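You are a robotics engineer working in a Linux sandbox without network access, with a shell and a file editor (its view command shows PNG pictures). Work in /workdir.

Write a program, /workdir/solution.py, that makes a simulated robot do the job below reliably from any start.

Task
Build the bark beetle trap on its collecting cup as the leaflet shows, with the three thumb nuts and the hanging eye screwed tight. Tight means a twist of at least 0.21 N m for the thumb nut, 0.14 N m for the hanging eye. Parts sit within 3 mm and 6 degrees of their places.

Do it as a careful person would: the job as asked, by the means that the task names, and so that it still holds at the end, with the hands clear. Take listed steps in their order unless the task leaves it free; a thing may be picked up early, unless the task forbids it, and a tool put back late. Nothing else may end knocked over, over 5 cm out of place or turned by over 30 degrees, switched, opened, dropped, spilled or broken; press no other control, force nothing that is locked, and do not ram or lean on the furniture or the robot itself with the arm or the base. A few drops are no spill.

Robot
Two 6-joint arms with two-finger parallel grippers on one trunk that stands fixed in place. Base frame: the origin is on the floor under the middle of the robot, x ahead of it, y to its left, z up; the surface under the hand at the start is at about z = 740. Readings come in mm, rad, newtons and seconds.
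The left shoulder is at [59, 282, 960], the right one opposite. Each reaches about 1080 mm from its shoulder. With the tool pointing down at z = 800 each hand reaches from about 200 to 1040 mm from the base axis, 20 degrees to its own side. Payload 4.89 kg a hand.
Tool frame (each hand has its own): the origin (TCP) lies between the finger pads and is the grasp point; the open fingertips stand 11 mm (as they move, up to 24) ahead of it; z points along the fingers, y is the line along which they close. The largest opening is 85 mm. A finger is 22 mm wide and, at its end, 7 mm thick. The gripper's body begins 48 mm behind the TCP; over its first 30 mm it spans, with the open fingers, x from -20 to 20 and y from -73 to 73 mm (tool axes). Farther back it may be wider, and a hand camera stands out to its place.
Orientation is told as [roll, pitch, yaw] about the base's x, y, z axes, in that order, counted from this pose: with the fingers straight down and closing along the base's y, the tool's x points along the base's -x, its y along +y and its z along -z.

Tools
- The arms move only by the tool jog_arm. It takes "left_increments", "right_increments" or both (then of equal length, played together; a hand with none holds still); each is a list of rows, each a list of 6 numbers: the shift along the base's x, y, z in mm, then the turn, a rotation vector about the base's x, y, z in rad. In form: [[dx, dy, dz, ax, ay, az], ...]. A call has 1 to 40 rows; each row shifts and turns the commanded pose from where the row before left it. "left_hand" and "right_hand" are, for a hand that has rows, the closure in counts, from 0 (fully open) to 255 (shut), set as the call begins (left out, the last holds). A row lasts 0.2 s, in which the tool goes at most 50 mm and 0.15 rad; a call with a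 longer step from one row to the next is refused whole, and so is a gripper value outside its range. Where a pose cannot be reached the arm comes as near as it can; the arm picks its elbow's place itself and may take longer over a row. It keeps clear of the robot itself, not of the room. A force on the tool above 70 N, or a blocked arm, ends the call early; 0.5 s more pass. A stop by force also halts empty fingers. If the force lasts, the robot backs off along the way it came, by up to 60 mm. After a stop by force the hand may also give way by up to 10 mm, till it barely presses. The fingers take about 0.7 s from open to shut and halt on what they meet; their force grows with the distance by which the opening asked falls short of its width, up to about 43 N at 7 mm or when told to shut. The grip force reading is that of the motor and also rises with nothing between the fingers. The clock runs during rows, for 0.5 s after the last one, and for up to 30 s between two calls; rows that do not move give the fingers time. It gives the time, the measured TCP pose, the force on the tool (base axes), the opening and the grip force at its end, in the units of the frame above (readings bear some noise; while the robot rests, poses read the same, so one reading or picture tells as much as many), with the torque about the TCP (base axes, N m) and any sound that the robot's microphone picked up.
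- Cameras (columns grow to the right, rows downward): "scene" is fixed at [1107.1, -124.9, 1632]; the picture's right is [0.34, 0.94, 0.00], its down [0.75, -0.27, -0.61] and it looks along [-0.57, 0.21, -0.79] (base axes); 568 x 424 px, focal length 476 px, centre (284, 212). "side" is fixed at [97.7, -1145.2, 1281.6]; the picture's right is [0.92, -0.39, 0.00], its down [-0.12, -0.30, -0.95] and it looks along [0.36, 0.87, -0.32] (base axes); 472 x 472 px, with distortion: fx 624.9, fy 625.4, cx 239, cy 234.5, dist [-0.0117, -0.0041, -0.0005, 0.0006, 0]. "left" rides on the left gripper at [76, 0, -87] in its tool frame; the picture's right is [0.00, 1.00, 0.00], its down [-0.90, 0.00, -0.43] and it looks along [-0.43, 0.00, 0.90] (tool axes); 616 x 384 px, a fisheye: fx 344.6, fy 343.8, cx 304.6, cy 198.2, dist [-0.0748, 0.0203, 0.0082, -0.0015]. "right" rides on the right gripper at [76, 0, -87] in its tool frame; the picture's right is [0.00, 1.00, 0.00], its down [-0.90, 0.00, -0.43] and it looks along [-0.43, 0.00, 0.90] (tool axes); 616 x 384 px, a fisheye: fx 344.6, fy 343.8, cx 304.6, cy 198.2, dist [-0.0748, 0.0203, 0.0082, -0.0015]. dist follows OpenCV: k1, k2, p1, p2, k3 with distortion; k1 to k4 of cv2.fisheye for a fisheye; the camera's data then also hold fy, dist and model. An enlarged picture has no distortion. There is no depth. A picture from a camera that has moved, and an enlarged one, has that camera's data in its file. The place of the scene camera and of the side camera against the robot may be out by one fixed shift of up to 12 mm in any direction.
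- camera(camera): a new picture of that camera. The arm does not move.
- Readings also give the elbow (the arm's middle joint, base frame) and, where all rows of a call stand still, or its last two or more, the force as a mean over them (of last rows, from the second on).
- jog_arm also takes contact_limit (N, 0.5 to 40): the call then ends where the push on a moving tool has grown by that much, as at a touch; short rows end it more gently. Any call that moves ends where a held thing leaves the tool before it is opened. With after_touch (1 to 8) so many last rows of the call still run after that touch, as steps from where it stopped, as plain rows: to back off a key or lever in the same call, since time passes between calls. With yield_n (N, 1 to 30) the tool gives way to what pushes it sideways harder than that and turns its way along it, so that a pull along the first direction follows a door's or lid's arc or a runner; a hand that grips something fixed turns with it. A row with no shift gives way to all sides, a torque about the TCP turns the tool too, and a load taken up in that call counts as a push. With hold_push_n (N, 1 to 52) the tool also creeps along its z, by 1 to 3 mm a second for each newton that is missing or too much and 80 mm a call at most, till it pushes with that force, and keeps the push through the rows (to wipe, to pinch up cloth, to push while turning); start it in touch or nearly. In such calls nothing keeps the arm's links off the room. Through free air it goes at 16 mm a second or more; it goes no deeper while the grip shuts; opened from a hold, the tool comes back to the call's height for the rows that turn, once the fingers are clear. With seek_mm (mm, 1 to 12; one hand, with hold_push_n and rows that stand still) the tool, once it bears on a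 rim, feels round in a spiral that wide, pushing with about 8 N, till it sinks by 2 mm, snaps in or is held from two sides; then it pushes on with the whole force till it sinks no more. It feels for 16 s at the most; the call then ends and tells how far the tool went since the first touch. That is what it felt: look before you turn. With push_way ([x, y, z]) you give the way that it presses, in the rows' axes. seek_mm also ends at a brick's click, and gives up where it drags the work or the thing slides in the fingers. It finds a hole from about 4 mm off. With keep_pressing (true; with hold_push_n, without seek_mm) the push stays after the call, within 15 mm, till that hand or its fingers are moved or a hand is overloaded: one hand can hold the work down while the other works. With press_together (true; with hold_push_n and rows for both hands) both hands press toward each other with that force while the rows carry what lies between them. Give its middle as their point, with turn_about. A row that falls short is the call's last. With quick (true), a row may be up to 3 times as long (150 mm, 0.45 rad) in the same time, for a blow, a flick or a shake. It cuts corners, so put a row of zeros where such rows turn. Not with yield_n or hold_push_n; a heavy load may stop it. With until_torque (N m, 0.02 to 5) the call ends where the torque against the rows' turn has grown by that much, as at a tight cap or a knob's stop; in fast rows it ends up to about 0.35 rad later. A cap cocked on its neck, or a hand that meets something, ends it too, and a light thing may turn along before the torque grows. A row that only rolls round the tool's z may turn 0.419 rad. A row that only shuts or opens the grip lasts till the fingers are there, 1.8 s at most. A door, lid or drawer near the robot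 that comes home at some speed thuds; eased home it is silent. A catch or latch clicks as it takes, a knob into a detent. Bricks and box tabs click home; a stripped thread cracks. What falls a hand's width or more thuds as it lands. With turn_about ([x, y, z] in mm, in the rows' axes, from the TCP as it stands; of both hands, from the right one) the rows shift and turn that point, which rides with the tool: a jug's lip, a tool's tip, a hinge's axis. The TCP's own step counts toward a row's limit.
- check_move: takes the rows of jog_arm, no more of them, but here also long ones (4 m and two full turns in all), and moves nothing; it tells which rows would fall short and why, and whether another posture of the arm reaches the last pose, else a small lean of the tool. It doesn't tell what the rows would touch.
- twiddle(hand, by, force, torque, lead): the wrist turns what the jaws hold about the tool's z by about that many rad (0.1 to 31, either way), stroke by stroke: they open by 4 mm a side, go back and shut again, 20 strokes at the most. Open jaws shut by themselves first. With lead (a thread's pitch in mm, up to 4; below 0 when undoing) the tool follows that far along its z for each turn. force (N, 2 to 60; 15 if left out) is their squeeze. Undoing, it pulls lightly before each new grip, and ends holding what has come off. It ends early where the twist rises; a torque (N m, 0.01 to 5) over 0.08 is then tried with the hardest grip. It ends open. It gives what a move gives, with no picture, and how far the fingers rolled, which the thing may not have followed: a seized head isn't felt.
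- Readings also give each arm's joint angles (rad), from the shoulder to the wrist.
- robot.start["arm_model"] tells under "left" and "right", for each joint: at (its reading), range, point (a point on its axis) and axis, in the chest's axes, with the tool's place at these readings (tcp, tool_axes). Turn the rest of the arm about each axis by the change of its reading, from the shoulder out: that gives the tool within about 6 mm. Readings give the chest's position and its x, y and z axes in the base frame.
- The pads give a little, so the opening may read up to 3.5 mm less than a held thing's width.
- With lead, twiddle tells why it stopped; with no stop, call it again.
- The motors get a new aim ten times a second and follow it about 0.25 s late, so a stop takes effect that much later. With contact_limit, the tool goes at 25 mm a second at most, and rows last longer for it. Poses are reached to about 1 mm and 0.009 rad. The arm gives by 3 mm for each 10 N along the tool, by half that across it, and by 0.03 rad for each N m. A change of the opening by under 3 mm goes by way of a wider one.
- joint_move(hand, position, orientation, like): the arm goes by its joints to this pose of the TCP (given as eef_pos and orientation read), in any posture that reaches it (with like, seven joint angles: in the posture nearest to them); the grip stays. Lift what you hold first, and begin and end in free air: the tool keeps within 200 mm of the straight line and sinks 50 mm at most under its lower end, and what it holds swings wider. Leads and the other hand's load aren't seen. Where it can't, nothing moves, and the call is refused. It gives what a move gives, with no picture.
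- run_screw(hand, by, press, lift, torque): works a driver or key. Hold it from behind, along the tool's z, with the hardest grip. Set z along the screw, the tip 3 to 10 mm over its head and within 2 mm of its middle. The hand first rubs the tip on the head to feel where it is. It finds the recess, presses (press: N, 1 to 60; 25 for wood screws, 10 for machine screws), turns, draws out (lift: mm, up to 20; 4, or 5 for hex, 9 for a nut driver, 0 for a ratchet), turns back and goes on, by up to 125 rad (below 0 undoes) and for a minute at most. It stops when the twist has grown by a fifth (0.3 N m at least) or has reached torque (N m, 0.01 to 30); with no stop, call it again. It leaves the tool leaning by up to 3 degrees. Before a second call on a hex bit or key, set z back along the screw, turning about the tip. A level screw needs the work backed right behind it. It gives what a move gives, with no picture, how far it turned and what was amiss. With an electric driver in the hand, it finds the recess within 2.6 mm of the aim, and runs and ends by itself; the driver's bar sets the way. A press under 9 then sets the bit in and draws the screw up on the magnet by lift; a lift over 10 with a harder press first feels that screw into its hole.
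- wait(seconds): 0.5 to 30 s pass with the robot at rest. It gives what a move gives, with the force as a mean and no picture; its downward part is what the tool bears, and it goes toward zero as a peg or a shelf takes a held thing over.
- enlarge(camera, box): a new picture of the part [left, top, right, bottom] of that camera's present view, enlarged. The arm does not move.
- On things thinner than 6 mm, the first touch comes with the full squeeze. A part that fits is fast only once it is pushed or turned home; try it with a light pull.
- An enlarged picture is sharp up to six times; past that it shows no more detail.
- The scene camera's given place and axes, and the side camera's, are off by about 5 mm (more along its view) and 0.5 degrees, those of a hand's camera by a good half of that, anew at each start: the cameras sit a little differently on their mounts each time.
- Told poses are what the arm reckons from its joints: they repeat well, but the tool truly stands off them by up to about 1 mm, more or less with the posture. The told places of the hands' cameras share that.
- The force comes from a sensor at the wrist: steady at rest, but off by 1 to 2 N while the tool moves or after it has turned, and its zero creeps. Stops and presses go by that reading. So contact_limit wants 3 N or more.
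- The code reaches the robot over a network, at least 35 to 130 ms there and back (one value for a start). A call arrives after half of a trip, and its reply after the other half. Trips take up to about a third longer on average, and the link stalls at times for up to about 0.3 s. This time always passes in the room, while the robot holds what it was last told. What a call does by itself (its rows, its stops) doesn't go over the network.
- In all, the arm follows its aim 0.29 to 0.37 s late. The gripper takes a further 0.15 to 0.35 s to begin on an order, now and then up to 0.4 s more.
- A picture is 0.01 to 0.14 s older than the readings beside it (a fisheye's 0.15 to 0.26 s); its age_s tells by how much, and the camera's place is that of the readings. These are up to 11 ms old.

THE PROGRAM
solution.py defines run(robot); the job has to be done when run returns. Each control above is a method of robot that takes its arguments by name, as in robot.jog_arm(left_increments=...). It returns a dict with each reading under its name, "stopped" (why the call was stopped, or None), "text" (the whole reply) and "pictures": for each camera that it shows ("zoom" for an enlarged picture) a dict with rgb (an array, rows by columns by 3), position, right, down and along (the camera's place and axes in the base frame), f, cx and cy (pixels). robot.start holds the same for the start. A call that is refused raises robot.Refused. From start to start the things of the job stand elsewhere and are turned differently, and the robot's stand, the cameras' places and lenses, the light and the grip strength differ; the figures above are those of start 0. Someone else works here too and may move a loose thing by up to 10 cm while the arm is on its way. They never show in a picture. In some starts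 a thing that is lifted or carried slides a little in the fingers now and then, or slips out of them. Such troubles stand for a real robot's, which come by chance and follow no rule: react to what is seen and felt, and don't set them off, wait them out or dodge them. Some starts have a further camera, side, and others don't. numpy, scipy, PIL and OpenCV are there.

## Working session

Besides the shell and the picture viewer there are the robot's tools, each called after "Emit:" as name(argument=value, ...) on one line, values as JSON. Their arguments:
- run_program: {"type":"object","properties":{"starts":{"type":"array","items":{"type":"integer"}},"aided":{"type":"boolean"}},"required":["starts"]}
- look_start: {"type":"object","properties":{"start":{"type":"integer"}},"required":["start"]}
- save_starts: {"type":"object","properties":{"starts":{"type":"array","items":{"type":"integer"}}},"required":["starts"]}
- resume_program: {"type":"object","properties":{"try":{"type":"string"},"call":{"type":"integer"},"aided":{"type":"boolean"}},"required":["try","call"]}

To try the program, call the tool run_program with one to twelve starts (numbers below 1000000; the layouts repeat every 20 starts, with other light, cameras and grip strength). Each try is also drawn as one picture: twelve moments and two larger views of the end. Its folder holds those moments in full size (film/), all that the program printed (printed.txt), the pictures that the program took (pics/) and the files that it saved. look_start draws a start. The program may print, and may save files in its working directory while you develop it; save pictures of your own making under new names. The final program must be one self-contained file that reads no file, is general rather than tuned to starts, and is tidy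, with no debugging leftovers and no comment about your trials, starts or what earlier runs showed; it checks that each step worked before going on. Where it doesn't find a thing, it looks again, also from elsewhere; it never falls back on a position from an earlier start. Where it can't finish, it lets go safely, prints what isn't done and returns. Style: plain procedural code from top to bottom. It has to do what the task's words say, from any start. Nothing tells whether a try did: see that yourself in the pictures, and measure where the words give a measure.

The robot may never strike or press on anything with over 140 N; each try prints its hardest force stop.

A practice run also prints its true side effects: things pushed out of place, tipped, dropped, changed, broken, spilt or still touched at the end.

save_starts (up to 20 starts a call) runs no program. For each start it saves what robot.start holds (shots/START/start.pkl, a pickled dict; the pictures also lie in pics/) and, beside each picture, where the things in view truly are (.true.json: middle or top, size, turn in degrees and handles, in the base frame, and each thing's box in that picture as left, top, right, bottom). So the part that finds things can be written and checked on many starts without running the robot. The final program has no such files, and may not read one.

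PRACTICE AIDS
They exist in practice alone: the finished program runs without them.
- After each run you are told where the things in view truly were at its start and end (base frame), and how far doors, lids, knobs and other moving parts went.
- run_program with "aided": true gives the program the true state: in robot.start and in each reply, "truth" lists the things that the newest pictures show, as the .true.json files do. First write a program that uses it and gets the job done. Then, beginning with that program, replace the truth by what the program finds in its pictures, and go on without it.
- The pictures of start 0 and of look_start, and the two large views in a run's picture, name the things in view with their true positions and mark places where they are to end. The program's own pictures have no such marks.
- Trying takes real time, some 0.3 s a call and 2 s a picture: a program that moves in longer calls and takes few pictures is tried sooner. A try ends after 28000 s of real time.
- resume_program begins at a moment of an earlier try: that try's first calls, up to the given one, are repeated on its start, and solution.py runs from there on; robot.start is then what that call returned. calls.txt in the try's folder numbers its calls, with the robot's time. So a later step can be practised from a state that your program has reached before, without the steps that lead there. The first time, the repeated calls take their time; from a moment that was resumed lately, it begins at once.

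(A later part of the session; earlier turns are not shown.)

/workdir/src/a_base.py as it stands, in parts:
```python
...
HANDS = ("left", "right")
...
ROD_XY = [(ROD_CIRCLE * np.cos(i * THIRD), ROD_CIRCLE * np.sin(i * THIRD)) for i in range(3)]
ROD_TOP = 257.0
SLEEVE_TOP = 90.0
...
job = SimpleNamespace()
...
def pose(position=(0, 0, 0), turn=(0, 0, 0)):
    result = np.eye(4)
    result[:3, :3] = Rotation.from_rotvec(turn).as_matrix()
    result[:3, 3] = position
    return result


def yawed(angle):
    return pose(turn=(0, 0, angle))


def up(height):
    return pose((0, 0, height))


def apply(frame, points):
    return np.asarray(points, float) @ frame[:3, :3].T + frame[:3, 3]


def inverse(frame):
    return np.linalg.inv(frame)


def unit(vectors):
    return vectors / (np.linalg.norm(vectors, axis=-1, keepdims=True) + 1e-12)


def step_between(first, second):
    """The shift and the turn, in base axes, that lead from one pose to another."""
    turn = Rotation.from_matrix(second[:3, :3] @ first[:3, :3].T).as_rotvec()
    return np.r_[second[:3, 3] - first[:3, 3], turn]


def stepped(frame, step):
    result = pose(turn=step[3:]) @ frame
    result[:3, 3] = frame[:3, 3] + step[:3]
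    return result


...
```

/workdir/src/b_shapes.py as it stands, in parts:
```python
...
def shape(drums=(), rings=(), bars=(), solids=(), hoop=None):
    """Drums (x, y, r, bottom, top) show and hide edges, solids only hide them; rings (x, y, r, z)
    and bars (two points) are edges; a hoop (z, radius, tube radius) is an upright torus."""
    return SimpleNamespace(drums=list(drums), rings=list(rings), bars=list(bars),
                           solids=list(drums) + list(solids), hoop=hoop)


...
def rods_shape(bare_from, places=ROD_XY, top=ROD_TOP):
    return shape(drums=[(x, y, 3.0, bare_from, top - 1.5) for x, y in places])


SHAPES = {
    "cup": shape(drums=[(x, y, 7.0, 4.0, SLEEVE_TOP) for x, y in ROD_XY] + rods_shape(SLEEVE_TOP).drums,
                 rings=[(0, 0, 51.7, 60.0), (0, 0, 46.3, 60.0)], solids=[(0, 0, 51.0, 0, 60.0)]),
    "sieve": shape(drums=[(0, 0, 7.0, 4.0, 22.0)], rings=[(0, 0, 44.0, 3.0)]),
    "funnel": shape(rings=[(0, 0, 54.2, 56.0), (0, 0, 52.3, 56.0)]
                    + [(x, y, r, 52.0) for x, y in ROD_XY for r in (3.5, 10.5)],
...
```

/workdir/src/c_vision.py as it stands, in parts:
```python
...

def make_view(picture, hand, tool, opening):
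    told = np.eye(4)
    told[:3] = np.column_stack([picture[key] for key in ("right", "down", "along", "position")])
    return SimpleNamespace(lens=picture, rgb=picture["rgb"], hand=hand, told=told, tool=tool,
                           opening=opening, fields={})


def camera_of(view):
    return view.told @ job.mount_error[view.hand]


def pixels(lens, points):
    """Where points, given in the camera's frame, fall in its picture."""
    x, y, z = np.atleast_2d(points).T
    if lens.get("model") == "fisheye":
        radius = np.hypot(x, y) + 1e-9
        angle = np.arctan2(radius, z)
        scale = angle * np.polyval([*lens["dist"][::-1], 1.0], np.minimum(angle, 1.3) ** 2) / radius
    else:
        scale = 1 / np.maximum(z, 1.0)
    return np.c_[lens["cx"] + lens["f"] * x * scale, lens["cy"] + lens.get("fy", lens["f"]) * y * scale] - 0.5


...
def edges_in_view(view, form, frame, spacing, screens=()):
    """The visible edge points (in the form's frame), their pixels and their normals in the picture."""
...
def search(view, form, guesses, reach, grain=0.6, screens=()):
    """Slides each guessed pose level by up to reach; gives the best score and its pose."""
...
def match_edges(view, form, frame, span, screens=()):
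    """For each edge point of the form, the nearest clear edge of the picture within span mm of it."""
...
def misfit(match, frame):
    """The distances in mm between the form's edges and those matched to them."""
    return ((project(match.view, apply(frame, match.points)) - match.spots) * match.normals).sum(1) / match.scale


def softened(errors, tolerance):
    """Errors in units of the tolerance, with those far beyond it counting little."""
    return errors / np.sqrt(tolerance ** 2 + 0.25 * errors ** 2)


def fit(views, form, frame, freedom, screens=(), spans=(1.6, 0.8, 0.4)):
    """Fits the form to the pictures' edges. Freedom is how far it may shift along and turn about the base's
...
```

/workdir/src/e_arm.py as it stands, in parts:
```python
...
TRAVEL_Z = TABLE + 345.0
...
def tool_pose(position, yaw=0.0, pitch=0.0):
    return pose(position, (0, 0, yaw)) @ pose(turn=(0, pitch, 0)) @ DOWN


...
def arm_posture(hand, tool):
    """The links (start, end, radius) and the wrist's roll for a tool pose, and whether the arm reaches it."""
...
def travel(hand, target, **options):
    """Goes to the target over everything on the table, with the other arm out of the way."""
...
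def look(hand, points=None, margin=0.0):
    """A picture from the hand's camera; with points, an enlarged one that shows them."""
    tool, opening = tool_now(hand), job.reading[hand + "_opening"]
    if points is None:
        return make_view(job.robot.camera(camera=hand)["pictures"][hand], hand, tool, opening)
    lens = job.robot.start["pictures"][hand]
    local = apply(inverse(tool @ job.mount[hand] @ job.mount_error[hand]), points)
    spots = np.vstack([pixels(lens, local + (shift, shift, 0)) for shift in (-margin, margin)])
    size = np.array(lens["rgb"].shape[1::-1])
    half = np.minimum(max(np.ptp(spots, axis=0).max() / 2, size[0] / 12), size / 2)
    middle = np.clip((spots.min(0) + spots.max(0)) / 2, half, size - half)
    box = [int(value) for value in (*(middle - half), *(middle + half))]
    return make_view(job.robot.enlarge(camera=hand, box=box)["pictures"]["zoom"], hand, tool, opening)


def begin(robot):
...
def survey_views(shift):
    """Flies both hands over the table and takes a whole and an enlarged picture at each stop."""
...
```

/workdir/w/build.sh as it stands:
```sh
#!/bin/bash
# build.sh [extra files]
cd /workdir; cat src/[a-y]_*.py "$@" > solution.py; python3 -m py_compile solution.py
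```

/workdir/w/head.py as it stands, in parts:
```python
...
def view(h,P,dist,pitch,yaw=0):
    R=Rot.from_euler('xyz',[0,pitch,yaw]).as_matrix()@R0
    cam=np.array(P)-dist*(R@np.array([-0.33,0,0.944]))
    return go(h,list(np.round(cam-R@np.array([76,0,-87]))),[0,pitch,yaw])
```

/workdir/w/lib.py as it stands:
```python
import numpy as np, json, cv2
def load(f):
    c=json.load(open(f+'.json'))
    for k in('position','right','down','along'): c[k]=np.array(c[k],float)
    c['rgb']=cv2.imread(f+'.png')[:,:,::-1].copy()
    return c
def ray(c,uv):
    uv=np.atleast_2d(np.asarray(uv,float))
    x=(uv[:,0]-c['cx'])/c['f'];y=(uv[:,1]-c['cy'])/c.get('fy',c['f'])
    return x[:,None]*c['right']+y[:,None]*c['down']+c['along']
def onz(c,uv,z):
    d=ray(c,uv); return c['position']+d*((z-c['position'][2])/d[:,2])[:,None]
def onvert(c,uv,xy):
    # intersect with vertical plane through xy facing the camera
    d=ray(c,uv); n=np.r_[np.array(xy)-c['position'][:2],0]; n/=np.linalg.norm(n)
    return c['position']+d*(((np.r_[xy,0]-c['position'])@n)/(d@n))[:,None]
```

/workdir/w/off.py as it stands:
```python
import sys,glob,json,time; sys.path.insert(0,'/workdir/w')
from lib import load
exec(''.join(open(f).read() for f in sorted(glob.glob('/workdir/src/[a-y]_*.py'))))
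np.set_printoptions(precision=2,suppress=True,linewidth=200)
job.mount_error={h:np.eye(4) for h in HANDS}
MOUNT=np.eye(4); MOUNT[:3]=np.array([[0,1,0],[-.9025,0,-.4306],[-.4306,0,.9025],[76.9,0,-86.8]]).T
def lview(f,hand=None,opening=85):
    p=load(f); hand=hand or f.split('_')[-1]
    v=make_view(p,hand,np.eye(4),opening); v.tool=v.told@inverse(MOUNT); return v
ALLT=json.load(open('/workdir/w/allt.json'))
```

Emit:
run_program(starts=[0])

```text
start 0: the program crashed; ended at 105 s after 64 calls; force stops 0; side effects: none; picture: runs/009_start0/film.png
truly, at the start (base frame, mm): collecting cup middle [593.0, 102.0, 868.0], turned -85.0 degrees; trap funnel middle [469.0, 496.0, 772.0], turned -59.0 degrees; trap funnel middle [434.0, 286.0, 772.0], turned -1.0 degrees; trap funnel middle [642.0, 316.0, 772.0], turned -59.0 degrees; short spacer middle [373.0, -271.0, 760.0], turned -12.0 degrees; short spacer middle [533.0, -344.0, 760.0], turned -145.0 degrees; short spacer middle [700.0, -222.0, 760.0], turned 40.0 degrees; short spacer middle [718.0, 90.0, 760.0], turned -171.0 degrees; short spacer middle [385.0, -212.0, 760.0], turned -143.0 degrees; short spacer middle [697.0, -42.0, 760.0], turned 12.0 degrees; long spacer middle [650.0, -125.0, 769.0], turned 139.0 degrees; long spacer middle [471.0, 138.0, 765.0], turned -16.0 degrees; long spacer middle [651.0, -43.0, 769.0], turned 111.0 degrees; drain sieve middle [457.0, -243.0, 756.0], turned -90.0 degrees; lure holder middle [480.0, -93.0, 755.0], turned -90.0 degrees; lure vial middle [442.0, -347.0, 760.0], turned -11.0 degrees
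truly, at the end (base frame, mm): collecting cup middle [593.0, 102.0, 868.0], turned -85.0 degrees; trap funnel middle [469.0, 496.0, 772.0], turned -59.0 degrees; trap funnel middle [434.0, 286.0, 772.0], turned -1.0 degrees; trap funnel middle [642.0, 316.0, 772.0], turned -59.0 degrees; short spacer middle [373.0, -271.0, 760.0], turned -12.0 degrees; short spacer middle [533.0, -344.0, 760.0], turned -145.0 degrees; short spacer middle [700.0, -222.0, 760.0], turned 40.0 degrees; short spacer middle [718.0, 90.0, 760.0], turned -171.0 degrees; short spacer middle [385.0, -212.0, 760.0], turned -143.0 degrees; short spacer middle [697.0, -42.0, 760.0], turned 12.0 degrees; long spacer middle [650.0, -125.0, 769.0], turned 139.0 degrees; long spacer middle [471.0, 138.0, 765.0], turned -16.0 degrees; long spacer middle [651.0, -43.0, 769.0], turned 111.0 degrees; drain sieve middle [457.0, -243.0, 756.0], turned -90.0 degrees; lure holder middle [480.0, -93.0, 755.0], turned -90.0 degrees; lure vial middle [442.0, -347.0, 760.0], turned -11.0 degrees
[ 0.5   -0.8   -0.1    0.003 -0.002 -0.002]
[ 0.4   -0.9    0.1   -0.004  0.     0.   ]
[ 0.5   -0.9    0.1   -0.002  0.004 -0.001]
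[ 0.6   -0.8    0.    -0.001  0.002  0.005]
[ 0.6   -0.7   -0.2    0.001  0.003  0.005]
[ 0.5   -0.6    0.1    0.003 -0.002 -0.004]
[ 0.714 -0.945  0.475  0.    -0.005  0.001]
[ 0.686 -0.555  0.575 -0.001  0.003 -0.002]
[ 0.525 -0.204  0.175 -0.004 -0.003 -0.002]
[ 0.3    0.5    0.2   -0.003 -0.001 -0.001]
[ 0.2    0.6    0.2   -0.002  0.002 -0.005]
[ 0.2    0.8    0.1    0.002 -0.     0.001]
[ 0.2    0.9    0.1    0.002 -0.    -0.004]
[ 0.     1.    -0.1    0.002 -0.    -0.004]
[-0.2    1.1    0.     0.     0.002 -0.003]
Traceback (most recent call last):
  File "solution.py", line 774, in run
    travel(hand,t)
    ~~~~~~^^^^^^^^
  File "solution.py", line 714, in travel
    move(hand, above, **options)
    ~~~~^^^^^^^^^^^^^^^^^^^^^^^^
  File "solution.py", line 682, in move
    raise Unfinished(f"the {hand} arm did not get where it was sent ({job.reading['stopped']})")
<run_path>.Unfinished: the right arm did not get where it was sent (None)
```

```bash
cd /workdir && tail -n 3 runs/009_start0/calls.txt | cut -c1-900; cat > w/t.py <<'E'
exec(open('/workdir/w/off.py').read())
import pickle
job.base={'left':np.array([60,420,960.]),'right':np.array([60,-420,960.])}
hand='right'
base=tool_pose((575,100,TRAVEL_Z))
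base=base@yawed(-arm_posture(hand,base).roll)
print(arm_posture(hand,up(80)@base).reaches)
views=[make_view(*a) for a in pickle.load(open('runs/009_start0/left.pkl','rb'))]
cup=pose((575,100,740),(0,0,0.087))
ims=[]
for v in views:
    t0=time.time()
    s,f=search(v,SHAPES['cup'],[cup@yawed(a) for a in (-.02,0,.02)],8)
    t1=time.time()
    f2,q=fit([v],SHAPES['cup'],f,(3,3,3,.01,.01,.03))
    print(f'{s:.2f} {q:.2f}',step_between(cup,f),step_between(cup,f2)*(1,1,1,1000,1000,1000),f'{t1-t0:.2f} {time.time()-t1:.2f}')
    ims.append(draw(v,[(SHAPES['cup'],f2)]))
sheet([ims[i] for i in (0,1,6,7,9,10)],3)
E
cat >> w/off.py <<'E'
import pickle
job.base={'left':np.array([60,420,960.]),'right':np.array([60,-420,960.])}
def draw(v,items,k=1,spacing=2.5):
    im=cv2.resize(v.rgb[...,::-1],None,fx=k,fy=k,interpolation=cv2.INTER_CUBIC)
    for form,f in items:
        for s in edges_in_view(v,form,f,spacing)[1]: cv2.circle(im,tuple(int(round(16*((x+.5)*k-.5))) for x in s),12,(0,0,255),-1,cv2.LINE_AA,4)
    return im
def sheet(ims,cols,out='w/a.png',k=1):
    H=max(i.shape[0] for i in ims);W=max(i.shape[1] for i in ims)
    ims=[cv2.copyMakeBorder(i,0,H-i.shape[0],0,W-i.shape[1],0) for i in ims]
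    while len(ims)%cols: ims.append(ims[0]*0)
    im=np.vstack([np.hstack(ims[i:i+cols]) for i in range(0,len(ims),cols)])
    cv2.imwrite(out,cv2.resize(im,None,fx=k,fy=k,interpolation=cv2.INTER_AREA))
def lviews(f): return [make_view(*a) for a in pickle.load(open(f,'rb'))]
E
python3 w/t.py
```

```text
62 101.8 s jog_arm
63 101.9 s enlarge
64 105.0 s jog_arm
True
0.62 0.67 [ 0.22  1.65  0.    0.    0.   -0.02] [ 0.67  1.33 -0.01 -1.95  4.36  1.64] 0.51 0.24
0.61 0.75 [0.78 0.39 0.   0.   0.   0.  ] [ 0.42  1.11 -0.2   2.74  5.78 -1.13] 0.52 0.16
0.71 0.70 [-0.37  0.75  0.    0.    0.    0.  ] [-0.16  1.59 -0.    7.73 -1.19  3.72] 0.38 0.22
0.65 0.67 [0.03 1.91 0.   0.   0.   0.  ] [ 0.32  1.89 -0.23  1.59 -3.19 -2.65] 0.40 0.17
0.69 0.65 [0.01 1.7  0.   0.   0.   0.  ] [ 0.36  1.89  0.4  -1.29 -5.03  4.6 ] 0.11 0.19
0.68 0.72 [1.36 0.67 0.   0.   0.   0.  ] [ 0.03  1.17  0.45  2.5   6.34 -0.38] 0.13 0.21
0.63 0.64 [-0.13  1.    0.    0.    0.    0.  ] [-0.02  1.19  0.38  4.17 -0.32 -2.52] 0.41 0.14
0.66 0.66 [0.68 0.3  0.   0.   0.   0.  ] [ 0.43  0.7  -0.11  2.68  4.5  -7.35] 0.44 0.22
0.62 0.68 [0.72 2.09 0.   0.   0.   0.  ] [ 0.44  2.05  0.1   0.62 -1.27 -2.61] 0.37 0.11
0.60 0.82 [ 0.37  1.06  0.    0.    0.   -0.02] [  0.17   1.84  -0.44   6.8    3.2  -14.5 ] 0.03 0.07
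0.72 0.93 [0.13 1.98 0.   0.   0.   0.02] [-0.51  0.18 -4.42 -0.39 -0.98  5.69] 0.04 0.08
```

View /workdir/w/a.png

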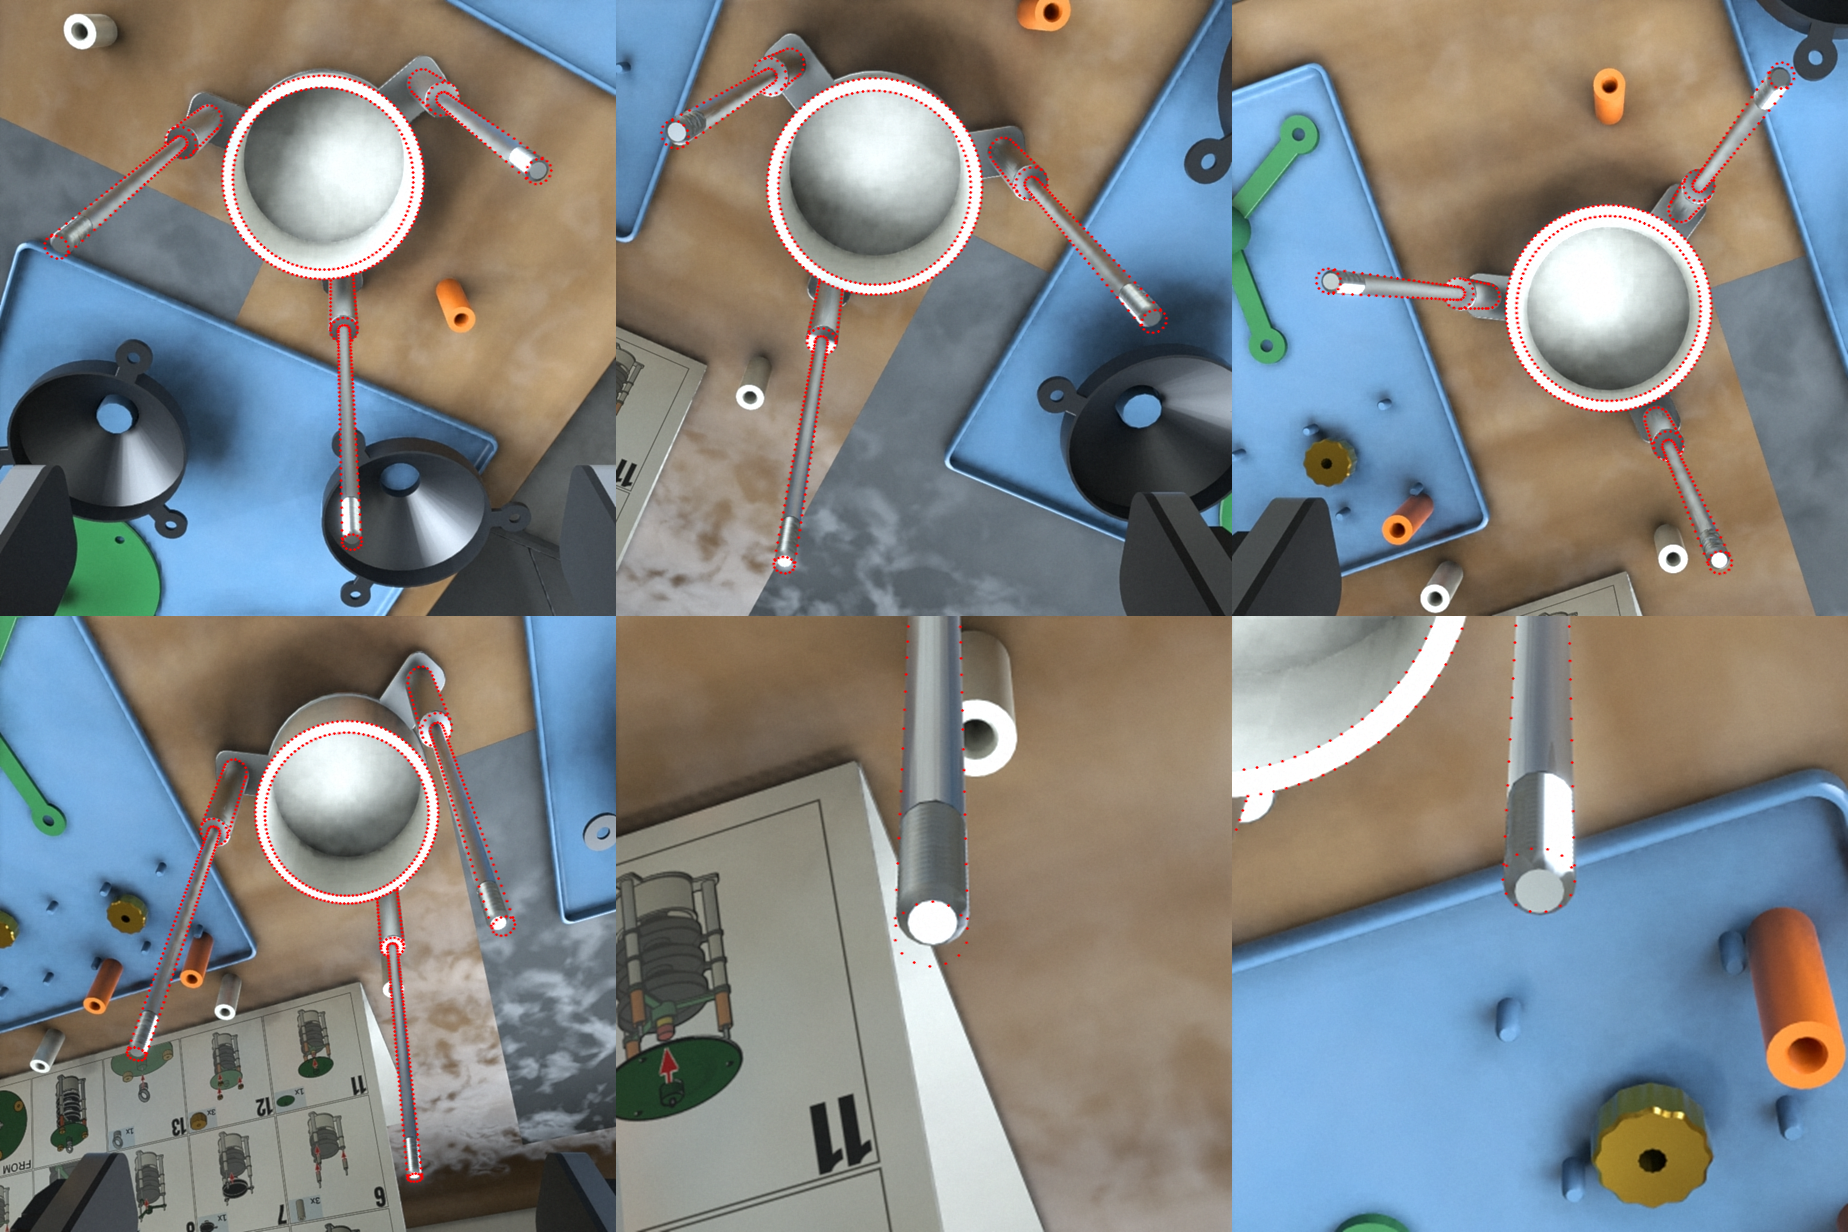

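```bash
cd /workdir && cat > w/t.py <<'E'
exec(open('/workdir/w/off.py').read())
views=lviews('runs/009_start0/left.pkl')
cup=pose((575.3,101.4,740),(0,0,0.087))
def groups(p):
    return [shape(drums=[(x,y,3,90,254) for x,y in ROD_XY]),shape(rings=[(x,y,1.9,256) for x,y in ROD_XY]),shape(rings=[(0,0,51.7,60)]),shape(rings=[(0,0,46.3,60)]),shape(rings=[(x,y,7,90) for x,y in ROD_XY])]
G=groups(0)
def warp(g,pts,p):
    c=np.array(ROD_XY)[np.argmin(np.linalg.norm(pts[:,None,:2]-np.array(ROD_XY),axis=2),1)] if g in(0,1,4) else 0*pts[:,:2]
    return pts+np.c_[unit(pts[:,:2]-c)*p[2*g]+unit(c)*p[10],np.full(len(pts),p[2*g+1])]
x=np.zeros(23)
for span in (2,1.2,.8,.5,.5):
    f=stepped(cup,x[6:12]*(1,1,1,.01,.01,.01))
    M=[(g,match_edges(v,G[g],f,span,[(SHAPES['cup'],f)] if g>1 else [])) for v in views for g in range(5)]
    M=[(g,m,m.points.copy()) for g,m in M if len(m.points)]
    def err(x):
        job.mount_error['left']=pose(x[:3],x[3:6]*.01)
        f=stepped(cup,x[6:12]*(1,1,1,.01,.01,.01))
        e=[]
        for g,m,p0 in M:
            m.points=warp(g,p0,x[12:]); e.append(softened(misfit(m,f),span/4))
        return np.concatenate(e+[x*.1,[x[8]*100]])
    r=least_squares(err,x,method='lm');x=r.x
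    print(x[:6],x[6:12],x[12:],np.median(abs(r.fun))*span/4)
for v in views:
    f2,q=fit([v],shape(drums=G[0].drums,rings=[(x_,y,1.9+x[14],256+x[15]) for x_,y in ROD_XY]),f,(3,3,.01,.0001,.0001,.03 if v is not views[-1] and v is not views[-2] else 1e-5))
    print(f'{q:.2f}',step_between(f,f2)*(1,1,1,1000,1000,1000))
E
python3 w/t.py
cat > w/spy.py <<'E'
import pickle, time, traceback
np.set_printoptions(precision=2,suppress=True,linewidth=200)
class Spy:
    def __init__(s,r): s.r=r; s.start=r.start; s.Refused=r.Refused; s.n=0; s.f=open('log.txt','w')
    def __getattr__(s,name):
        def call(**k):
            s.n+=1
            o=getattr(s.r,name)(**k)
            h=k.get('hand') or k.get('camera') or ('left' if 'left_increments' in k else 'right')
            kk={a:((len(b),np.sum(b,0).round(2).tolist()) if a.endswith('increments') else b) for a,b in k.items()}
            txt=' '.join(l for l in o['text'].split('\n') if not l.startswith(('left_','right_','chest','time')))
            print(s.n,name,kk,'->',*([o.get('time')]+[o.get(h+'_'+q) for q in('eef_pos','orientation','ft_force','moment','opening')] if name not in('camera','enlarge') else []),txt[:400] if name not in('camera','enlarge') else '',file=s.f,flush=True)
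            return o
        return call
def keep(views,name):
    pickle.dump([(v.lens,v.hand,v.tool,v.opening) for v in views],open(name+'.pkl','wb'))
E
cat > w/x.py <<'E'
def run(robot):
    begin(Spy(robot))
    hand='right'
    base=tool_pose((575,100,TRAVEL_Z))
    base=base@yawed(-arm_posture(hand,base).roll)
    for r in (2.36,-.79,2.36,-.79):
        try: travel(hand,up(80)@base@yawed(r))
        except Unfinished as e: print(e)
        print(job.reading['right_joint angles'])
E
bash w/build.sh w/spy.py w/x.py
```

```text
[ 0.98  0.6  -1.19  0.01 -0.17  0.18] [ 0.07  0.02  0.    0.08  0.08 -0.41] [-0.24  1.08  0.2   0.37 -0.01  1.14  0.05  1.2   0.47  1.05 -0.35] 0.17050684318892845
[ 1.49  0.79 -1.67  0.03 -0.29  0.15] [ 0.02  0.08  0.    0.17  0.14 -0.44] [-0.07  0.88  0.12  0.5   0.07  1.02  0.15  1.05  0.41  1.23 -0.31] 0.13023815336822303
[ 1.67  0.79 -1.8   0.02 -0.34  0.16] [ 0.01  0.08  0.    0.2   0.16 -0.43] [-0.04  0.97  0.1   0.49  0.08  1.02  0.18  1.03  0.41  1.44 -0.32] 0.11979531858719672
[ 1.75  0.69 -1.93 -0.02 -0.37  0.17] [ 0.01  0.07  0.    0.2   0.15 -0.44] [-0.02  0.94  0.1   0.44  0.09  1.03  0.19  1.02  0.44  1.45 -0.29] 0.10835466428733294
[ 1.76  0.67 -1.97 -0.02 -0.37  0.17] [ 0.01  0.08  0.    0.2   0.15 -0.43] [-0.02  0.92  0.1   0.44  0.1   1.    0.2   0.98  0.43  1.46 -0.28] 0.10834506355225472
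0.76 [ 0.1   0.14 -0.    0.06  0.06  2.42]
0.82 [ 0.47  0.18 -0.    0.06 -0.06  1.21]
0.74 [ 0.01 -0.16  0.    0.04 -0.05  1.16]
0.76 [-0.36 -0.13 -0.   -0.    0.05  0.4 ]
0.80 [-0.51  0.16 -0.    0.02  0.05  0.32]
0.81 [ 0.22  0.18 -0.    0.01 -0.05  0.2 ]
0.77 [ 0.07 -0.03 -0.   -0.04  0.01 -0.2 ]
0.76 [ 0.78 -0.42 -0.   -0.04 -0.02  0.78]
0.78 [ 0.2   0.08 -0.   -0.03  0.06 -0.21]
0.96 [-0.15 -0.15 -0.    0.01 -0.   -0.  ]
0.94 [-0.15  0.33 -0.   -0.   -0.    0.  ]
```

Emit:
resume_program(try="009_start0", call=63)

```text
start 0: the program crashed; ended at 102 s after 0 calls; force stops 0; side effects: none; picture: runs/010_start0/film.png
truly, at the start (base frame, mm): collecting cup middle [593.0, 102.0, 868.0], turned -85.0 degrees; trap funnel middle [469.0, 496.0, 772.0], turned -59.0 degrees; trap funnel middle [434.0, 286.0, 772.0], turned -1.0 degrees; trap funnel middle [642.0, 316.0, 772.0], turned -59.0 degrees; short spacer middle [373.0, -271.0, 760.0], turned -12.0 degrees; short spacer middle [533.0, -344.0, 760.0], turned -145.0 degrees; short spacer middle [700.0, -222.0, 760.0], turned 40.0 degrees; short spacer middle [718.0, 90.0, 760.0], turned -171.0 degrees; short spacer middle [385.0, -212.0, 760.0], turned -143.0 degrees; short spacer middle [697.0, -42.0, 760.0], turned 12.0 degrees; long spacer middle [650.0, -125.0, 769.0], turned 139.0 degrees; long spacer middle [471.0, 138.0, 765.0], turned -16.0 degrees; long spacer middle [651.0, -43.0, 769.0], turned 111.0 degrees; drain sieve middle [457.0, -243.0, 756.0], turned -90.0 degrees; lure holder middle [480.0, -93.0, 755.0], turned -90.0 degrees; lure vial middle [442.0, -347.0, 760.0], turned -11.0 degrees
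truly, at the end (base frame, mm): collecting cup middle [593.0, 102.0, 868.0], turned -85.0 degrees; trap funnel middle [469.0, 496.0, 772.0], turned -59.0 degrees; trap funnel middle [434.0, 286.0, 772.0], turned -1.0 degrees; trap funnel middle [642.0, 316.0, 772.0], turned -59.0 degrees; short spacer middle [373.0, -271.0, 760.0], turned -12.0 degrees; short spacer middle [533.0, -344.0, 760.0], turned -145.0 degrees; short spacer middle [700.0, -222.0, 760.0], turned 40.0 degrees; short spacer middle [718.0, 90.0, 760.0], turned -171.0 degrees; short spacer middle [385.0, -212.0, 760.0], turned -143.0 degrees; short spacer middle [697.0, -42.0, 760.0], turned 12.0 degrees; long spacer middle [650.0, -125.0, 769.0], turned 139.0 degrees; long spacer middle [471.0, 138.0, 765.0], turned -16.0 degrees; long spacer middle [651.0, -43.0, 769.0], turned 111.0 degrees; drain sieve middle [457.0, -243.0, 756.0], turned -90.0 degrees; lure holder middle [480.0, -93.0, 755.0], turned -90.0 degrees; lure vial middle [442.0, -347.0, 760.0], turned -11.0 degrees
Traceback (most recent call last):
  File "solution.py", line 778, in run
    begin(Spy(robot))
    ~~~~~^^^^^^^^^^^^
  File "solution.py", line 739, in begin
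    job.mount = {hand: inverse(job.aim[hand]) @ make_view(start["pictures"][hand], hand, None, 0).told
                                                          ~~~~~~~~~~~~~~~~~^^^^^^
KeyError: 'left'
```

```bash
cd /workdir && python3 - <<'E'
import re
s=open('src/a_base.py').read(); s=s.replace('ROD_TOP = 257.0','ROD_TOP = 256.0'); open('src/a_base.py','w').write(s)
s=open('src/b_shapes.py').read()
s=s.replace('''    return shape(drums=[(x, y, 3.0, bare_from, top - 1.5) for x, y in places])''','''    return shape(drums=[(x, y, 3.0, bare_from, top - 2.0) for x, y in places],
                 rings=[(x, y, 2.0, top) for x, y in places])''')
s=s.replace('''shape(drums=[(x, y, 7.0, 4.0, SLEEVE_TOP) for x, y in ROD_XY] + rods_shape(SLEEVE_TOP).drums,
                 rings=[(0, 0, 51.7, 60.0), (0, 0, 46.3, 60.0)], solids=[(0, 0, 51.0, 0, 60.0)]),''','''shape(drums=[(x, y, 7.5, 4.0, SLEEVE_TOP) for x, y in ROD_XY] + rods_shape(SLEEVE_TOP).drums,
                 rings=[(0, 0, 52.0, 60.0), (0, 0, 46.7, 60.0)] + rods_shape(SLEEVE_TOP).rings,
                 solids=[(0, 0, 51.0, 0, 60.0)]),''')
open('src/b_shapes.py','w').write(s)
E
cat > w/t.py <<'E'
exec(open('/workdir/w/off.py').read())
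views=lviews('runs/009_start0/left.pkl')
print({k:v for k,v in views[0].lens.items() if k!='rgb'}); np.set_printoptions(precision=6); print(views[0].told); np.set_printoptions(precision=2)
for v in views: print((inverse(v.tool)@v.told)[:3,3],end='')
print()
cup=pose((575.3,101.4,740),(0,0,0.087))
for use in ([0,1,2,3],[0,2],[1,3],[0,1,2,3,4,5],range(9)):
  x=np.zeros(12);job.mount_error['left']=np.eye(4)
  for span in (3,2,1.2,.8,.5):
    f=stepped(cup,x[6:12]*(1,1,1,.01,.01,.01))
    M=[match_edges(views[i],SHAPES['cup'],f,span) for i in use]
    def err(x):
        job.mount_error['left']=pose(x[:3],x[3:6]*.01)
        f=stepped(cup,x[6:12]*(1,1,1,.01,.01,.01))
        return np.concatenate([softened(misfit(m,f),span/4) for m in M]+[x*.1,[x[8]*10]])
    r=least_squares(err,x,method='lm');x=r.x
  print(x[:6],x[6:12],np.median(abs(r.fun))*span/4)
  o=[]
  for v in views:
    f2,q=fit([v],shape(rings=rods_shape(90).rings),f,(3,3,.01,.0001,.0001,.03 if v is not views[-1] and v is not views[-2] else 1e-5),spans=(.8,.6,.4))
    o.append(step_between(f,f2)[[0,1,5]]*(1,1,70))
  print(np.array(o).T)
E
python3 w/t.py
```

```text
{'position': array([ 607.9,   29.9, 1171.6]), 'right': array([-0.9 , -0.44, -0.  ]), 'down': array([-0.4 ,  0.81,  0.43]), 'along': array([-0.19,  0.39, -0.9 ]), 'f': 718.1, 'cx': 325.8, 'cy': 358.2, 'age_s': 0.198}
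[[  -0.8989   -0.3966   -0.1865  607.9   ]
 [  -0.4382    0.8102    0.3892   29.9   ]
 [  -0.0032    0.4315   -0.902  1171.6   ]
 [   0.        0.        0.        1.    ]]
[ 76.32   1.03 -86.86][ 77.14   0.26 -86.55][ 76.34  -0.92 -86.8 ][ 75.28   0.18 -86.85][ 75.28   0.01 -87.05][ 77.38  -0.07 -86.83][ 76.92  -0.45 -86.8 ][ 76.66  -1.11 -87.27][ 75.7   -0.57 -87.36][ 76.93  -0.71 -87.  ][ 75.8   -0.55 -86.7 ]
[ 3.99  0.54 -2.39 -0.04 -1.61  2.74] [ 0.07  0.04 -0.04  0.19  0.13 -3.26] 0.10811919718524698
[[ 0.04 -0.04 -0.17  0.05 -0.12 -0.27 -0.49  0.23  0.25 -0.57 -0.41]
 [-0.16  0.09  0.06 -0.02  0.29 -0.02  0.16 -0.51 -0.1   0.86 -1.01]
 [ 0.83  0.69  0.74  0.76  0.72  0.72  0.15  0.78  0.27  0.   -0.  ]]
[ 2.25  0.76 -2.28  0.02 -0.54  0.35] [-0.1   0.03 -0.    0.22  0.22 -0.52] 0.08245783364414075
[[-0.16  0.05  0.03 -0.06 -0.25 -0.16  0.19  0.37  0.53  0.13 -0.01]
 [ 0.06  0.39  0.04 -0.13  0.22  0.22  0.34 -0.05  0.2  -0.11 -0.06]
 [-0.29 -0.4  -0.37 -0.36 -0.38 -0.38 -0.36 -0.36 -0.35 -0.    0.  ]]
[ 1.79  0.43 -2.57 -0.04 -0.4   0.24] [ 0.04  0.11 -0.    0.2   0.16 -0.52] 0.0766476214577725
[[ 0.08 -0.09 -0.26  0.05 -0.12 -0.3  -0.09  0.02  0.47 -0.19 -0.13]
 [-0.27 -0.05  0.03 -0.04  0.26 -0.15  0.05 -0.26  0.34 -0.39  0.1 ]
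 [-0.18 -0.31 -0.26 -0.24 -0.27 -0.28 -0.25 -0.24 -0.25 -0.    0.  ]]
[-1.53  0.46 -2.42 -0.05  1.45 -3.54] [-0.15  0.14 -0.02  0.19  0.16  3.68] 0.11873661142838242
[[ 0.18  0.06 -0.16  0.07 -0.12 -0.12  0.09 -0.03  0.4   1.02 -0.46]
 [-0.18 -0.02 -0.04 -0.04  0.21 -0.1  -0.24  0.06  0.68 -0.78 -0.63]
 [ 0.12  0.    0.05  0.07  0.05  0.03 -0.29 -0.   -0.32 -0.   -0.  ]]
[ 1.83  0.46 -2.87 -0.1  -0.39  0.18] [ 0.03  0.08  0.39  0.19  0.12 -0.44] 0.1259427735811916
[[ 0.12 -0.09 -0.17  0.15 -0.07 -0.25  0.09 -0.09  0.5  -0.2  -0.02]
 [-0.28  0.02  0.11 -0.03  0.25 -0.07  0.09 -0.13  0.26 -0.06  0.4 ]
 [ 0.08 -0.05  0.    0.03 -0.01 -0.01  0.01  0.03  0.   -0.    0.  ]]
```

```bash
cd /workdir && cat > w/t.py <<'E'
exec(open('/workdir/w/off.py').read())
views=lviews('runs/009_start0/left.pkl')
for v in views: print(step_between(v.tool@MOUNT,v.told)*(1,1,1,1e3,1e3,1e3))
for r in ('008_start6','008_start12'):
  views=lviews(f'runs/{r}/survey.pkl')
  for h in HANDS:
    print(np.array([step_between(v.tool@MOUNT,v.told)*(1,1,1,1e3,1e3,1e3) for v in views[::2] if v.hand==h]).T)
E
python3 w/t.py
```

```text
[-1.18  0.07  0.05 -0.76 -0.62 -0.58]
[-0.33  0.12 -0.25  0.06 -1.    0.12]
[-0.59 -0.9   0.    0.73 -0.41 -0.4 ]
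[-1.38 -0.87  0.05  1.39 -0.78 -0.07]
[-1.46 -0.72  0.25 -0.34 -1.55  0.04]
[-0.4  -0.27  0.03  0.25  0.59  1.04]
[-0.17 -0.41  0.01  0.68  1.58  0.14]
[-0.3  -1.07  0.53  1.38  0.91  1.74]
[-0.97 -1.06  0.12  1.33  0.05  1.33]
[-0.27 -0.66  0.2   0.26  1.25  1.3 ]
[-0.88 -0.86 -0.1  -0.   -0.59 -0.55]
[[-0.35 -0.3  -0.27 -0.31 -0.49 -0.36]
 [-0.23 -0.57 -0.46 -0.55 -0.33 -0.59]
 [ 0.19  0.11 -0.15  0.31 -0.08 -0.12]
 [-1.67  0.35 -0.51  0.5  -1.87 -0.57]
 [ 0.37  1.22 -0.6   1.11 -0.07 -0.  ]
 [-0.2  -0.21 -0.27  0.11  0.49 -0.1 ]]
[[ 0.03  0.1   0.22  0.43  0.41  0.25]
 [ 0.23  0.11  0.16 -0.11  0.3   0.4 ]
 [-0.23 -0.19  0.13  0.03 -0.28 -0.21]
 [-1.29 -0.59 -1.27  0.33 -0.42 -1.23]
 [-0.89  0.91  0.91  1.    2.09  1.96]
 [ 0.5  -0.39 -0.98 -0.8  -0.3   0.19]]
[[ 1.63  2.11  1.84  1.84  1.7   1.65]
 [-0.54 -0.21 -0.17 -0.57 -0.2  -0.2 ]
 [-0.18  0.22  0.05  0.15  0.11 -0.21]
 [-0.12 -2.18 -0.7   0.53 -0.52 -0.9 ]
 [ 1.07  2.09 -0.09  0.89  1.52  2.19]
 [ 0.66 -0.38  0.22  0.22  0.09 -0.04]]
[[ 0.83  0.71  0.72  1.42  1.11  0.64]
 [-0.85 -0.4  -0.26 -0.86 -0.27 -0.43]
 [-0.13 -0.18  0.13 -0.17 -0.26 -0.52]
 [ 0.77 -0.79  0.07 -0.38 -0.62  0.1 ]
 [ 1.01  1.58  1.67  1.4   2.12  0.72]
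 [ 0.3  -0.19  0.73  1.    0.09 -0.77]]
```

```bash
cd /workdir && python3 - <<'E'
s=open('src/c_vision.py').read()
a=s.index('def make_view'); b=s.index('def pixels(')
s=s[:a]+'''def make_view(picture, hand, tool, opening):
    return SimpleNamespace(lens=picture, rgb=picture["rgb"], hand=hand, tool=tool, opening=opening, fields={})


def camera_of(view):
    return view.tool @ job.mount[view.hand]


'''+s[b:]
a=s.index('def softened')
s=s[:a]+'''def weighed(matches, frame, span):
    """All misfits, scaled to count as a few dozen independent ones; those far out count little."""
    errors = np.concatenate([misfit(match, frame) for match in matches])
    return errors / np.hypot(span / 4, errors / 2) * 5 / np.sqrt(len(errors) + 25)


def agreement(matches, frame):
    """The share of the form's edges that the pictures show where they should be."""
    close = sum((np.abs(misfit(match, frame)) < max(0.3, 0.8 / match.scale)).sum() for match in matches)
    return close / max(30, sum(match.expected for match in matches))


def fit(views, form, frame, freedom, screens=(), pivot=None):
    """Fits the form to the pictures' edges; gives the pose and its agreement with them.
    Freedom is how far it is likely to have shifted along and turned about the pivot's axes."""
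    pivot = pose(frame[:3, 3]) if pivot is None else pivot
    local, values = inverse(pivot) @ frame, np.zeros(6)

    def moved(values):
        return pivot @ pose(*np.split(values * freedom, 2)) @ local

    for span in (2.0, 1.2, 0.7, 0.4):
        matches = [match_edges(view, form, moved(values), span, screens) for view in views]
        values = least_squares(lambda v: np.r_[weighed(matches, moved(v), span), v], values, method="lm").x
    return moved(values), agreement(matches, moved(values))


'''
open('src/c_vision.py','w').write(s)
s=open('src/e_arm.py').read()
s=s.replace('''    lens = job.robot.start["pictures"][hand]
    local = apply(inverse(tool @ job.mount[hand] @ job.mount_error[hand]), points)''','''    lens = job.lens[hand]
    local = apply(inverse(tool @ job.mount[hand]), points)''')
s=s.replace('''    job.mount = {hand: inverse(job.aim[hand]) @ make_view(start["pictures"][hand], hand, None, 0).told
                 for hand in HANDS}
    job.mount_error = {hand: np.eye(4) for hand in HANDS}
''','''    job.lens, job.mount = start["pictures"], {}
    for hand in HANDS:
        camera = np.eye(4)
        camera[:3] = np.column_stack([job.lens[hand][key] for key in ("right", "down", "along", "position")])
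        job.mount[hand] = inverse(job.aim[hand]) @ camera
''')
open('src/e_arm.py','w').write(s)
s=open('w/off.py').read()
s=s.replace("job.mount_error={h:np.eye(4) for h in HANDS}\n","").replace("[76.9,0,-86.8]]).T\n","[76.3,0,-86.8]]).T\njob.mount={h:MOUNT.copy() for h in HANDS}\n")
open('w/off.py','w').write(s)
E
cat > w/x.py <<'E'
def run(robot):
    begin(Spy(robot))
    keep(survey_views((0,0)),'survey')
    hand='right'
    base=tool_pose((575,100,TRAVEL_Z))
    base=base@yawed(-arm_posture(hand,base).roll)
    for r in (2.36,-.79):
        try: travel(hand,up(80)@base@yawed(r))
        except Unfinished as e: print(e)
E
bash w/build.sh w/spy.py w/x.py
```

```text
(no output)
```

Emit:
run_program(starts=[0,2,4])

```text
start 0: the program ran to its end; ended at 44 s after 41 calls; force stops 0; side effects: none; picture: runs/011_start0/film.png
truly, at the start (base frame, mm): collecting cup middle [593.0, 102.0, 868.0], turned -85.0 degrees; trap funnel middle [469.0, 496.0, 772.0], turned -59.0 degrees; trap funnel middle [434.0, 286.0, 772.0], turned -1.0 degrees; trap funnel middle [642.0, 316.0, 772.0], turned -59.0 degrees; short spacer middle [373.0, -271.0, 760.0], turned -12.0 degrees; short spacer middle [533.0, -344.0, 760.0], turned -145.0 degrees; short spacer middle [700.0, -222.0, 760.0], turned 40.0 degrees; short spacer middle [718.0, 90.0, 760.0], turned -171.0 degrees; short spacer middle [385.0, -212.0, 760.0], turned -143.0 degrees; short spacer middle [697.0, -42.0, 760.0], turned 12.0 degrees; long spacer middle [650.0, -125.0, 769.0], turned 139.0 degrees; long spacer middle [471.0, 138.0, 765.0], turned -16.0 degrees; long spacer middle [651.0, -43.0, 769.0], turned 111.0 degrees; drain sieve middle [457.0, -243.0, 756.0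], turned -90.0 degrees; lure holder middle [480.0, -93.0, 755.0], turned -90.0 degrees; lure vial middle [442.0, -347.0, 760.0], turned -11.0 degrees
truly, at the end (base frame, mm): collecting cup middle [593.0, 102.0, 868.0], turned -85.0 degrees; trap funnel middle [469.0, 496.0, 772.0], turned -59.0 degrees; trap funnel middle [434.0, 286.0, 772.0], turned -1.0 degrees; trap funnel middle [642.0, 316.0, 772.0], turned -59.0 degrees; short spacer middle [373.0, -271.0, 760.0], turned -12.0 degrees; short spacer middle [533.0, -344.0, 760.0], turned -145.0 degrees; short spacer middle [700.0, -222.0, 760.0], turned 40.0 degrees; short spacer middle [718.0, 90.0, 760.0], turned -171.0 degrees; short spacer middle [385.0, -212.0, 760.0], turned -143.0 degrees; short spacer middle [697.0, -42.0, 760.0], turned 12.0 degrees; long spacer middle [650.0, -125.0, 769.0], turned 139.0 degrees; long spacer middle [471.0, 138.0, 765.0], turned -16.0 degrees; long spacer middle [651.0, -43.0, 769.0], turned 111.0 degrees; drain sieve middle [457.0, -243.0, 756.0], turned -90.0 degrees; lure holder middle [480.0, -93.0, 755.0], turned -90.0 degrees; lure vial middle [442.0, -347.0, 760.0], turned -11.0 degrees

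start 2: the program ran to its end; ended at 42 s after 41 calls; force stops 0; side effects: none; picture: runs/011_start2/film.png
truly, at the start (base frame, mm): collecting cup middle [763.0, 54.0, 868.0], turned -89.0 degrees; trap funnel middle [649.0, 501.0, 772.0], turned -85.0 degrees; trap funnel middle [673.0, 283.0, 772.0], turned -61.0 degrees; trap funnel middle [843.0, 270.0, 772.0], turned -61.0 degrees; short spacer middle [875.0, 106.0, 760.0], turned -112.0 degrees; short spacer middle [637.0, 96.0, 760.0], turned 148.0 degrees; short spacer middle [577.0, -245.0, 760.0], turned 24.0 degrees; short spacer middle [876.0, -390.0, 760.0], turned -96.0 degrees; short spacer middle [748.0, -383.0, 760.0], turned 180.0 degrees; short spacer middle [836.0, -385.0, 760.0], turned -3.0 degrees; long spacer middle [887.0, -220.0, 765.0], turned -157.0 degrees; long spacer middle [857.0, -343.0, 769.0], turned 138.0 degrees; long spacer middle [887.0, -33.0, 765.0], turned -100.0 degrees; drain sieve middle [657.0, -293.0, 756.0], turned -90.0 degrees; lure holder middle [699.0, -132.0, 755.0], turned -78.0 degrees; lure vial middle [564.0, -107.0, 760.0], turned 100.0 degrees
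truly, at the end (base frame, mm): collecting cup middle [763.0, 54.0, 868.0], turned -89.0 degrees; trap funnel middle [649.0, 501.0, 772.0], turned -85.0 degrees; trap funnel middle [673.0, 283.0, 772.0], turned -61.0 degrees; trap funnel middle [843.0, 270.0, 772.0], turned -61.0 degrees; short spacer middle [875.0, 106.0, 760.0], turned -112.0 degrees; short spacer middle [637.0, 96.0, 760.0], turned 148.0 degrees; short spacer middle [577.0, -245.0, 760.0], turned 24.0 degrees; short spacer middle [876.0, -390.0, 760.0], turned -96.0 degrees; short spacer middle [748.0, -383.0, 760.0], turned 180.0 degrees; short spacer middle [836.0, -385.0, 760.0], turned -3.0 degrees; long spacer middle [887.0, -220.0, 765.0], turned -157.0 degrees; long spacer middle [857.0, -343.0, 769.0], turned 138.0 degrees; long spacer middle [887.0, -33.0, 765.0], turned -100.0 degrees; drain sieve middle [657.0, -293.0, 756.0], turned -90.0 degrees; lure holder middle [699.0, -132.0, 755.0], turned -78.0 degrees; lure vial middle [564.0, -107.0, 760.0], turned 100.0 degrees

start 4: the program ran to its end; ended at 42 s after 40 calls; force stops 0; side effects: none; picture: runs/011_start4/film.png
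truly, at the start (base frame, mm): collecting cup middle [791.0, 64.0, 868.0], turned -1.0 degrees; trap funnel middle [685.0, 467.0, 772.0], turned -63.0 degrees; trap funnel middle [675.0, 295.0, 772.0], turned -63.0 degrees; trap funnel middle [844.0, 275.0, 772.0], turned -63.0 degrees; short spacer middle [631.0, 27.0, 760.0], turned 123.0 degrees; short spacer middle [947.0, 148.0, 760.0], turned -150.0 degrees; short spacer middle [677.0, 74.0, 760.0], turned 5.0 degrees; short spacer middle [826.0, -225.0, 764.0], turned -180.0 degrees; short spacer middle [792.0, -295.0, 764.0], turned -39.0 degrees; short spacer middle [790.0, -242.0, 764.0], turned -127.0 degrees; long spacer middle [901.0, 25.0, 765.0], turned -90.0 degrees; long spacer middle [905.0, -260.0, 765.0], turned 96.0 degrees; long spacer middle [570.0, -365.0, 765.0], turned 175.0 degrees; drain sieve middle [657.0, -293.0, 756.0], turned -90.0 degrees; lure holder middle [681.0, -143.0, 755.0], turned -90.0 degrees; lure vial middle [736.0, -399.0, 760.0], turned 180.0 degrees
truly, at the end (base frame, mm): collecting cup middle [791.0, 64.0, 868.0], turned -1.0 degrees; trap funnel middle [685.0, 467.0, 772.0], turned -63.0 degrees; trap funnel middle [675.0, 295.0, 772.0], turned -63.0 degrees; trap funnel middle [844.0, 275.0, 772.0], turned -63.0 degrees; short spacer middle [631.0, 27.0, 760.0], turned 123.0 degrees; short spacer middle [947.0, 148.0, 760.0], turned -150.0 degrees; short spacer middle [677.0, 74.0, 760.0], turned 5.0 degrees; short spacer middle [826.0, -225.0, 764.0], turned -180.0 degrees; short spacer middle [792.0, -295.0, 764.0], turned -39.0 degrees; short spacer middle [790.0, -242.0, 764.0], turned -127.0 degrees; long spacer middle [901.0, 25.0, 765.0], turned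 -90.0 degrees; long spacer middle [905.0, -260.0, 765.0], turned 96.0 degrees; long spacer middle [570.0, -365.0, 765.0], turned 175.0 degrees; drain sieve middle [657.0, -293.0, 756.0], turned -90.0 degrees; lure holder middle [681.0, -143.0, 755.0], turned -90.0 degrees; lure vial middle [736.0, -399.0, 760.0], turned 180.0 degrees
```

```bash
cd /workdir && tail -n 3 runs/011_start0/log.txt
```

```text
39 jog_arm {'left_increments': (9, [-20.0, 125.0, 15.0, 0.0, -0.25, 0.0])} -> 33.8 [470.0, 500.2, 1100.6] [-0.004, -0.002, -0.003] [0.0, -0.3, 0.2] [0.06, 0.0, 0.01] 85.2 left joints allow a turn about the tool's z of: [2.443, -3.491]
40 jog_arm {'right_increments': (20, [85.0, 205.0, 80.0, -0.22, -0.26, -1.73])} -> 38.6 [575.3, 100.3, 1165.5] [0.002, 0.002, -1.752] [-0.7, -3.1, 0.2] [0.56, -0.17, -0.09] 85.2 right joints allow a turn about the tool's z of: [0.698, -5.411]
41 jog_arm {'right_increments': (25, [0.0, 0.0, 0.0, 0.0, -0.0, 3.15])} -> 44.4 [575.2, 100.5, 1165.0] [0.0, -0.002, 1.393] [0.8, 0.9, -0.4] [-0.24, 0.18, 0.05] 85.2 right joints allow a turn about the tool's z of: [3.84, -2.269]
```

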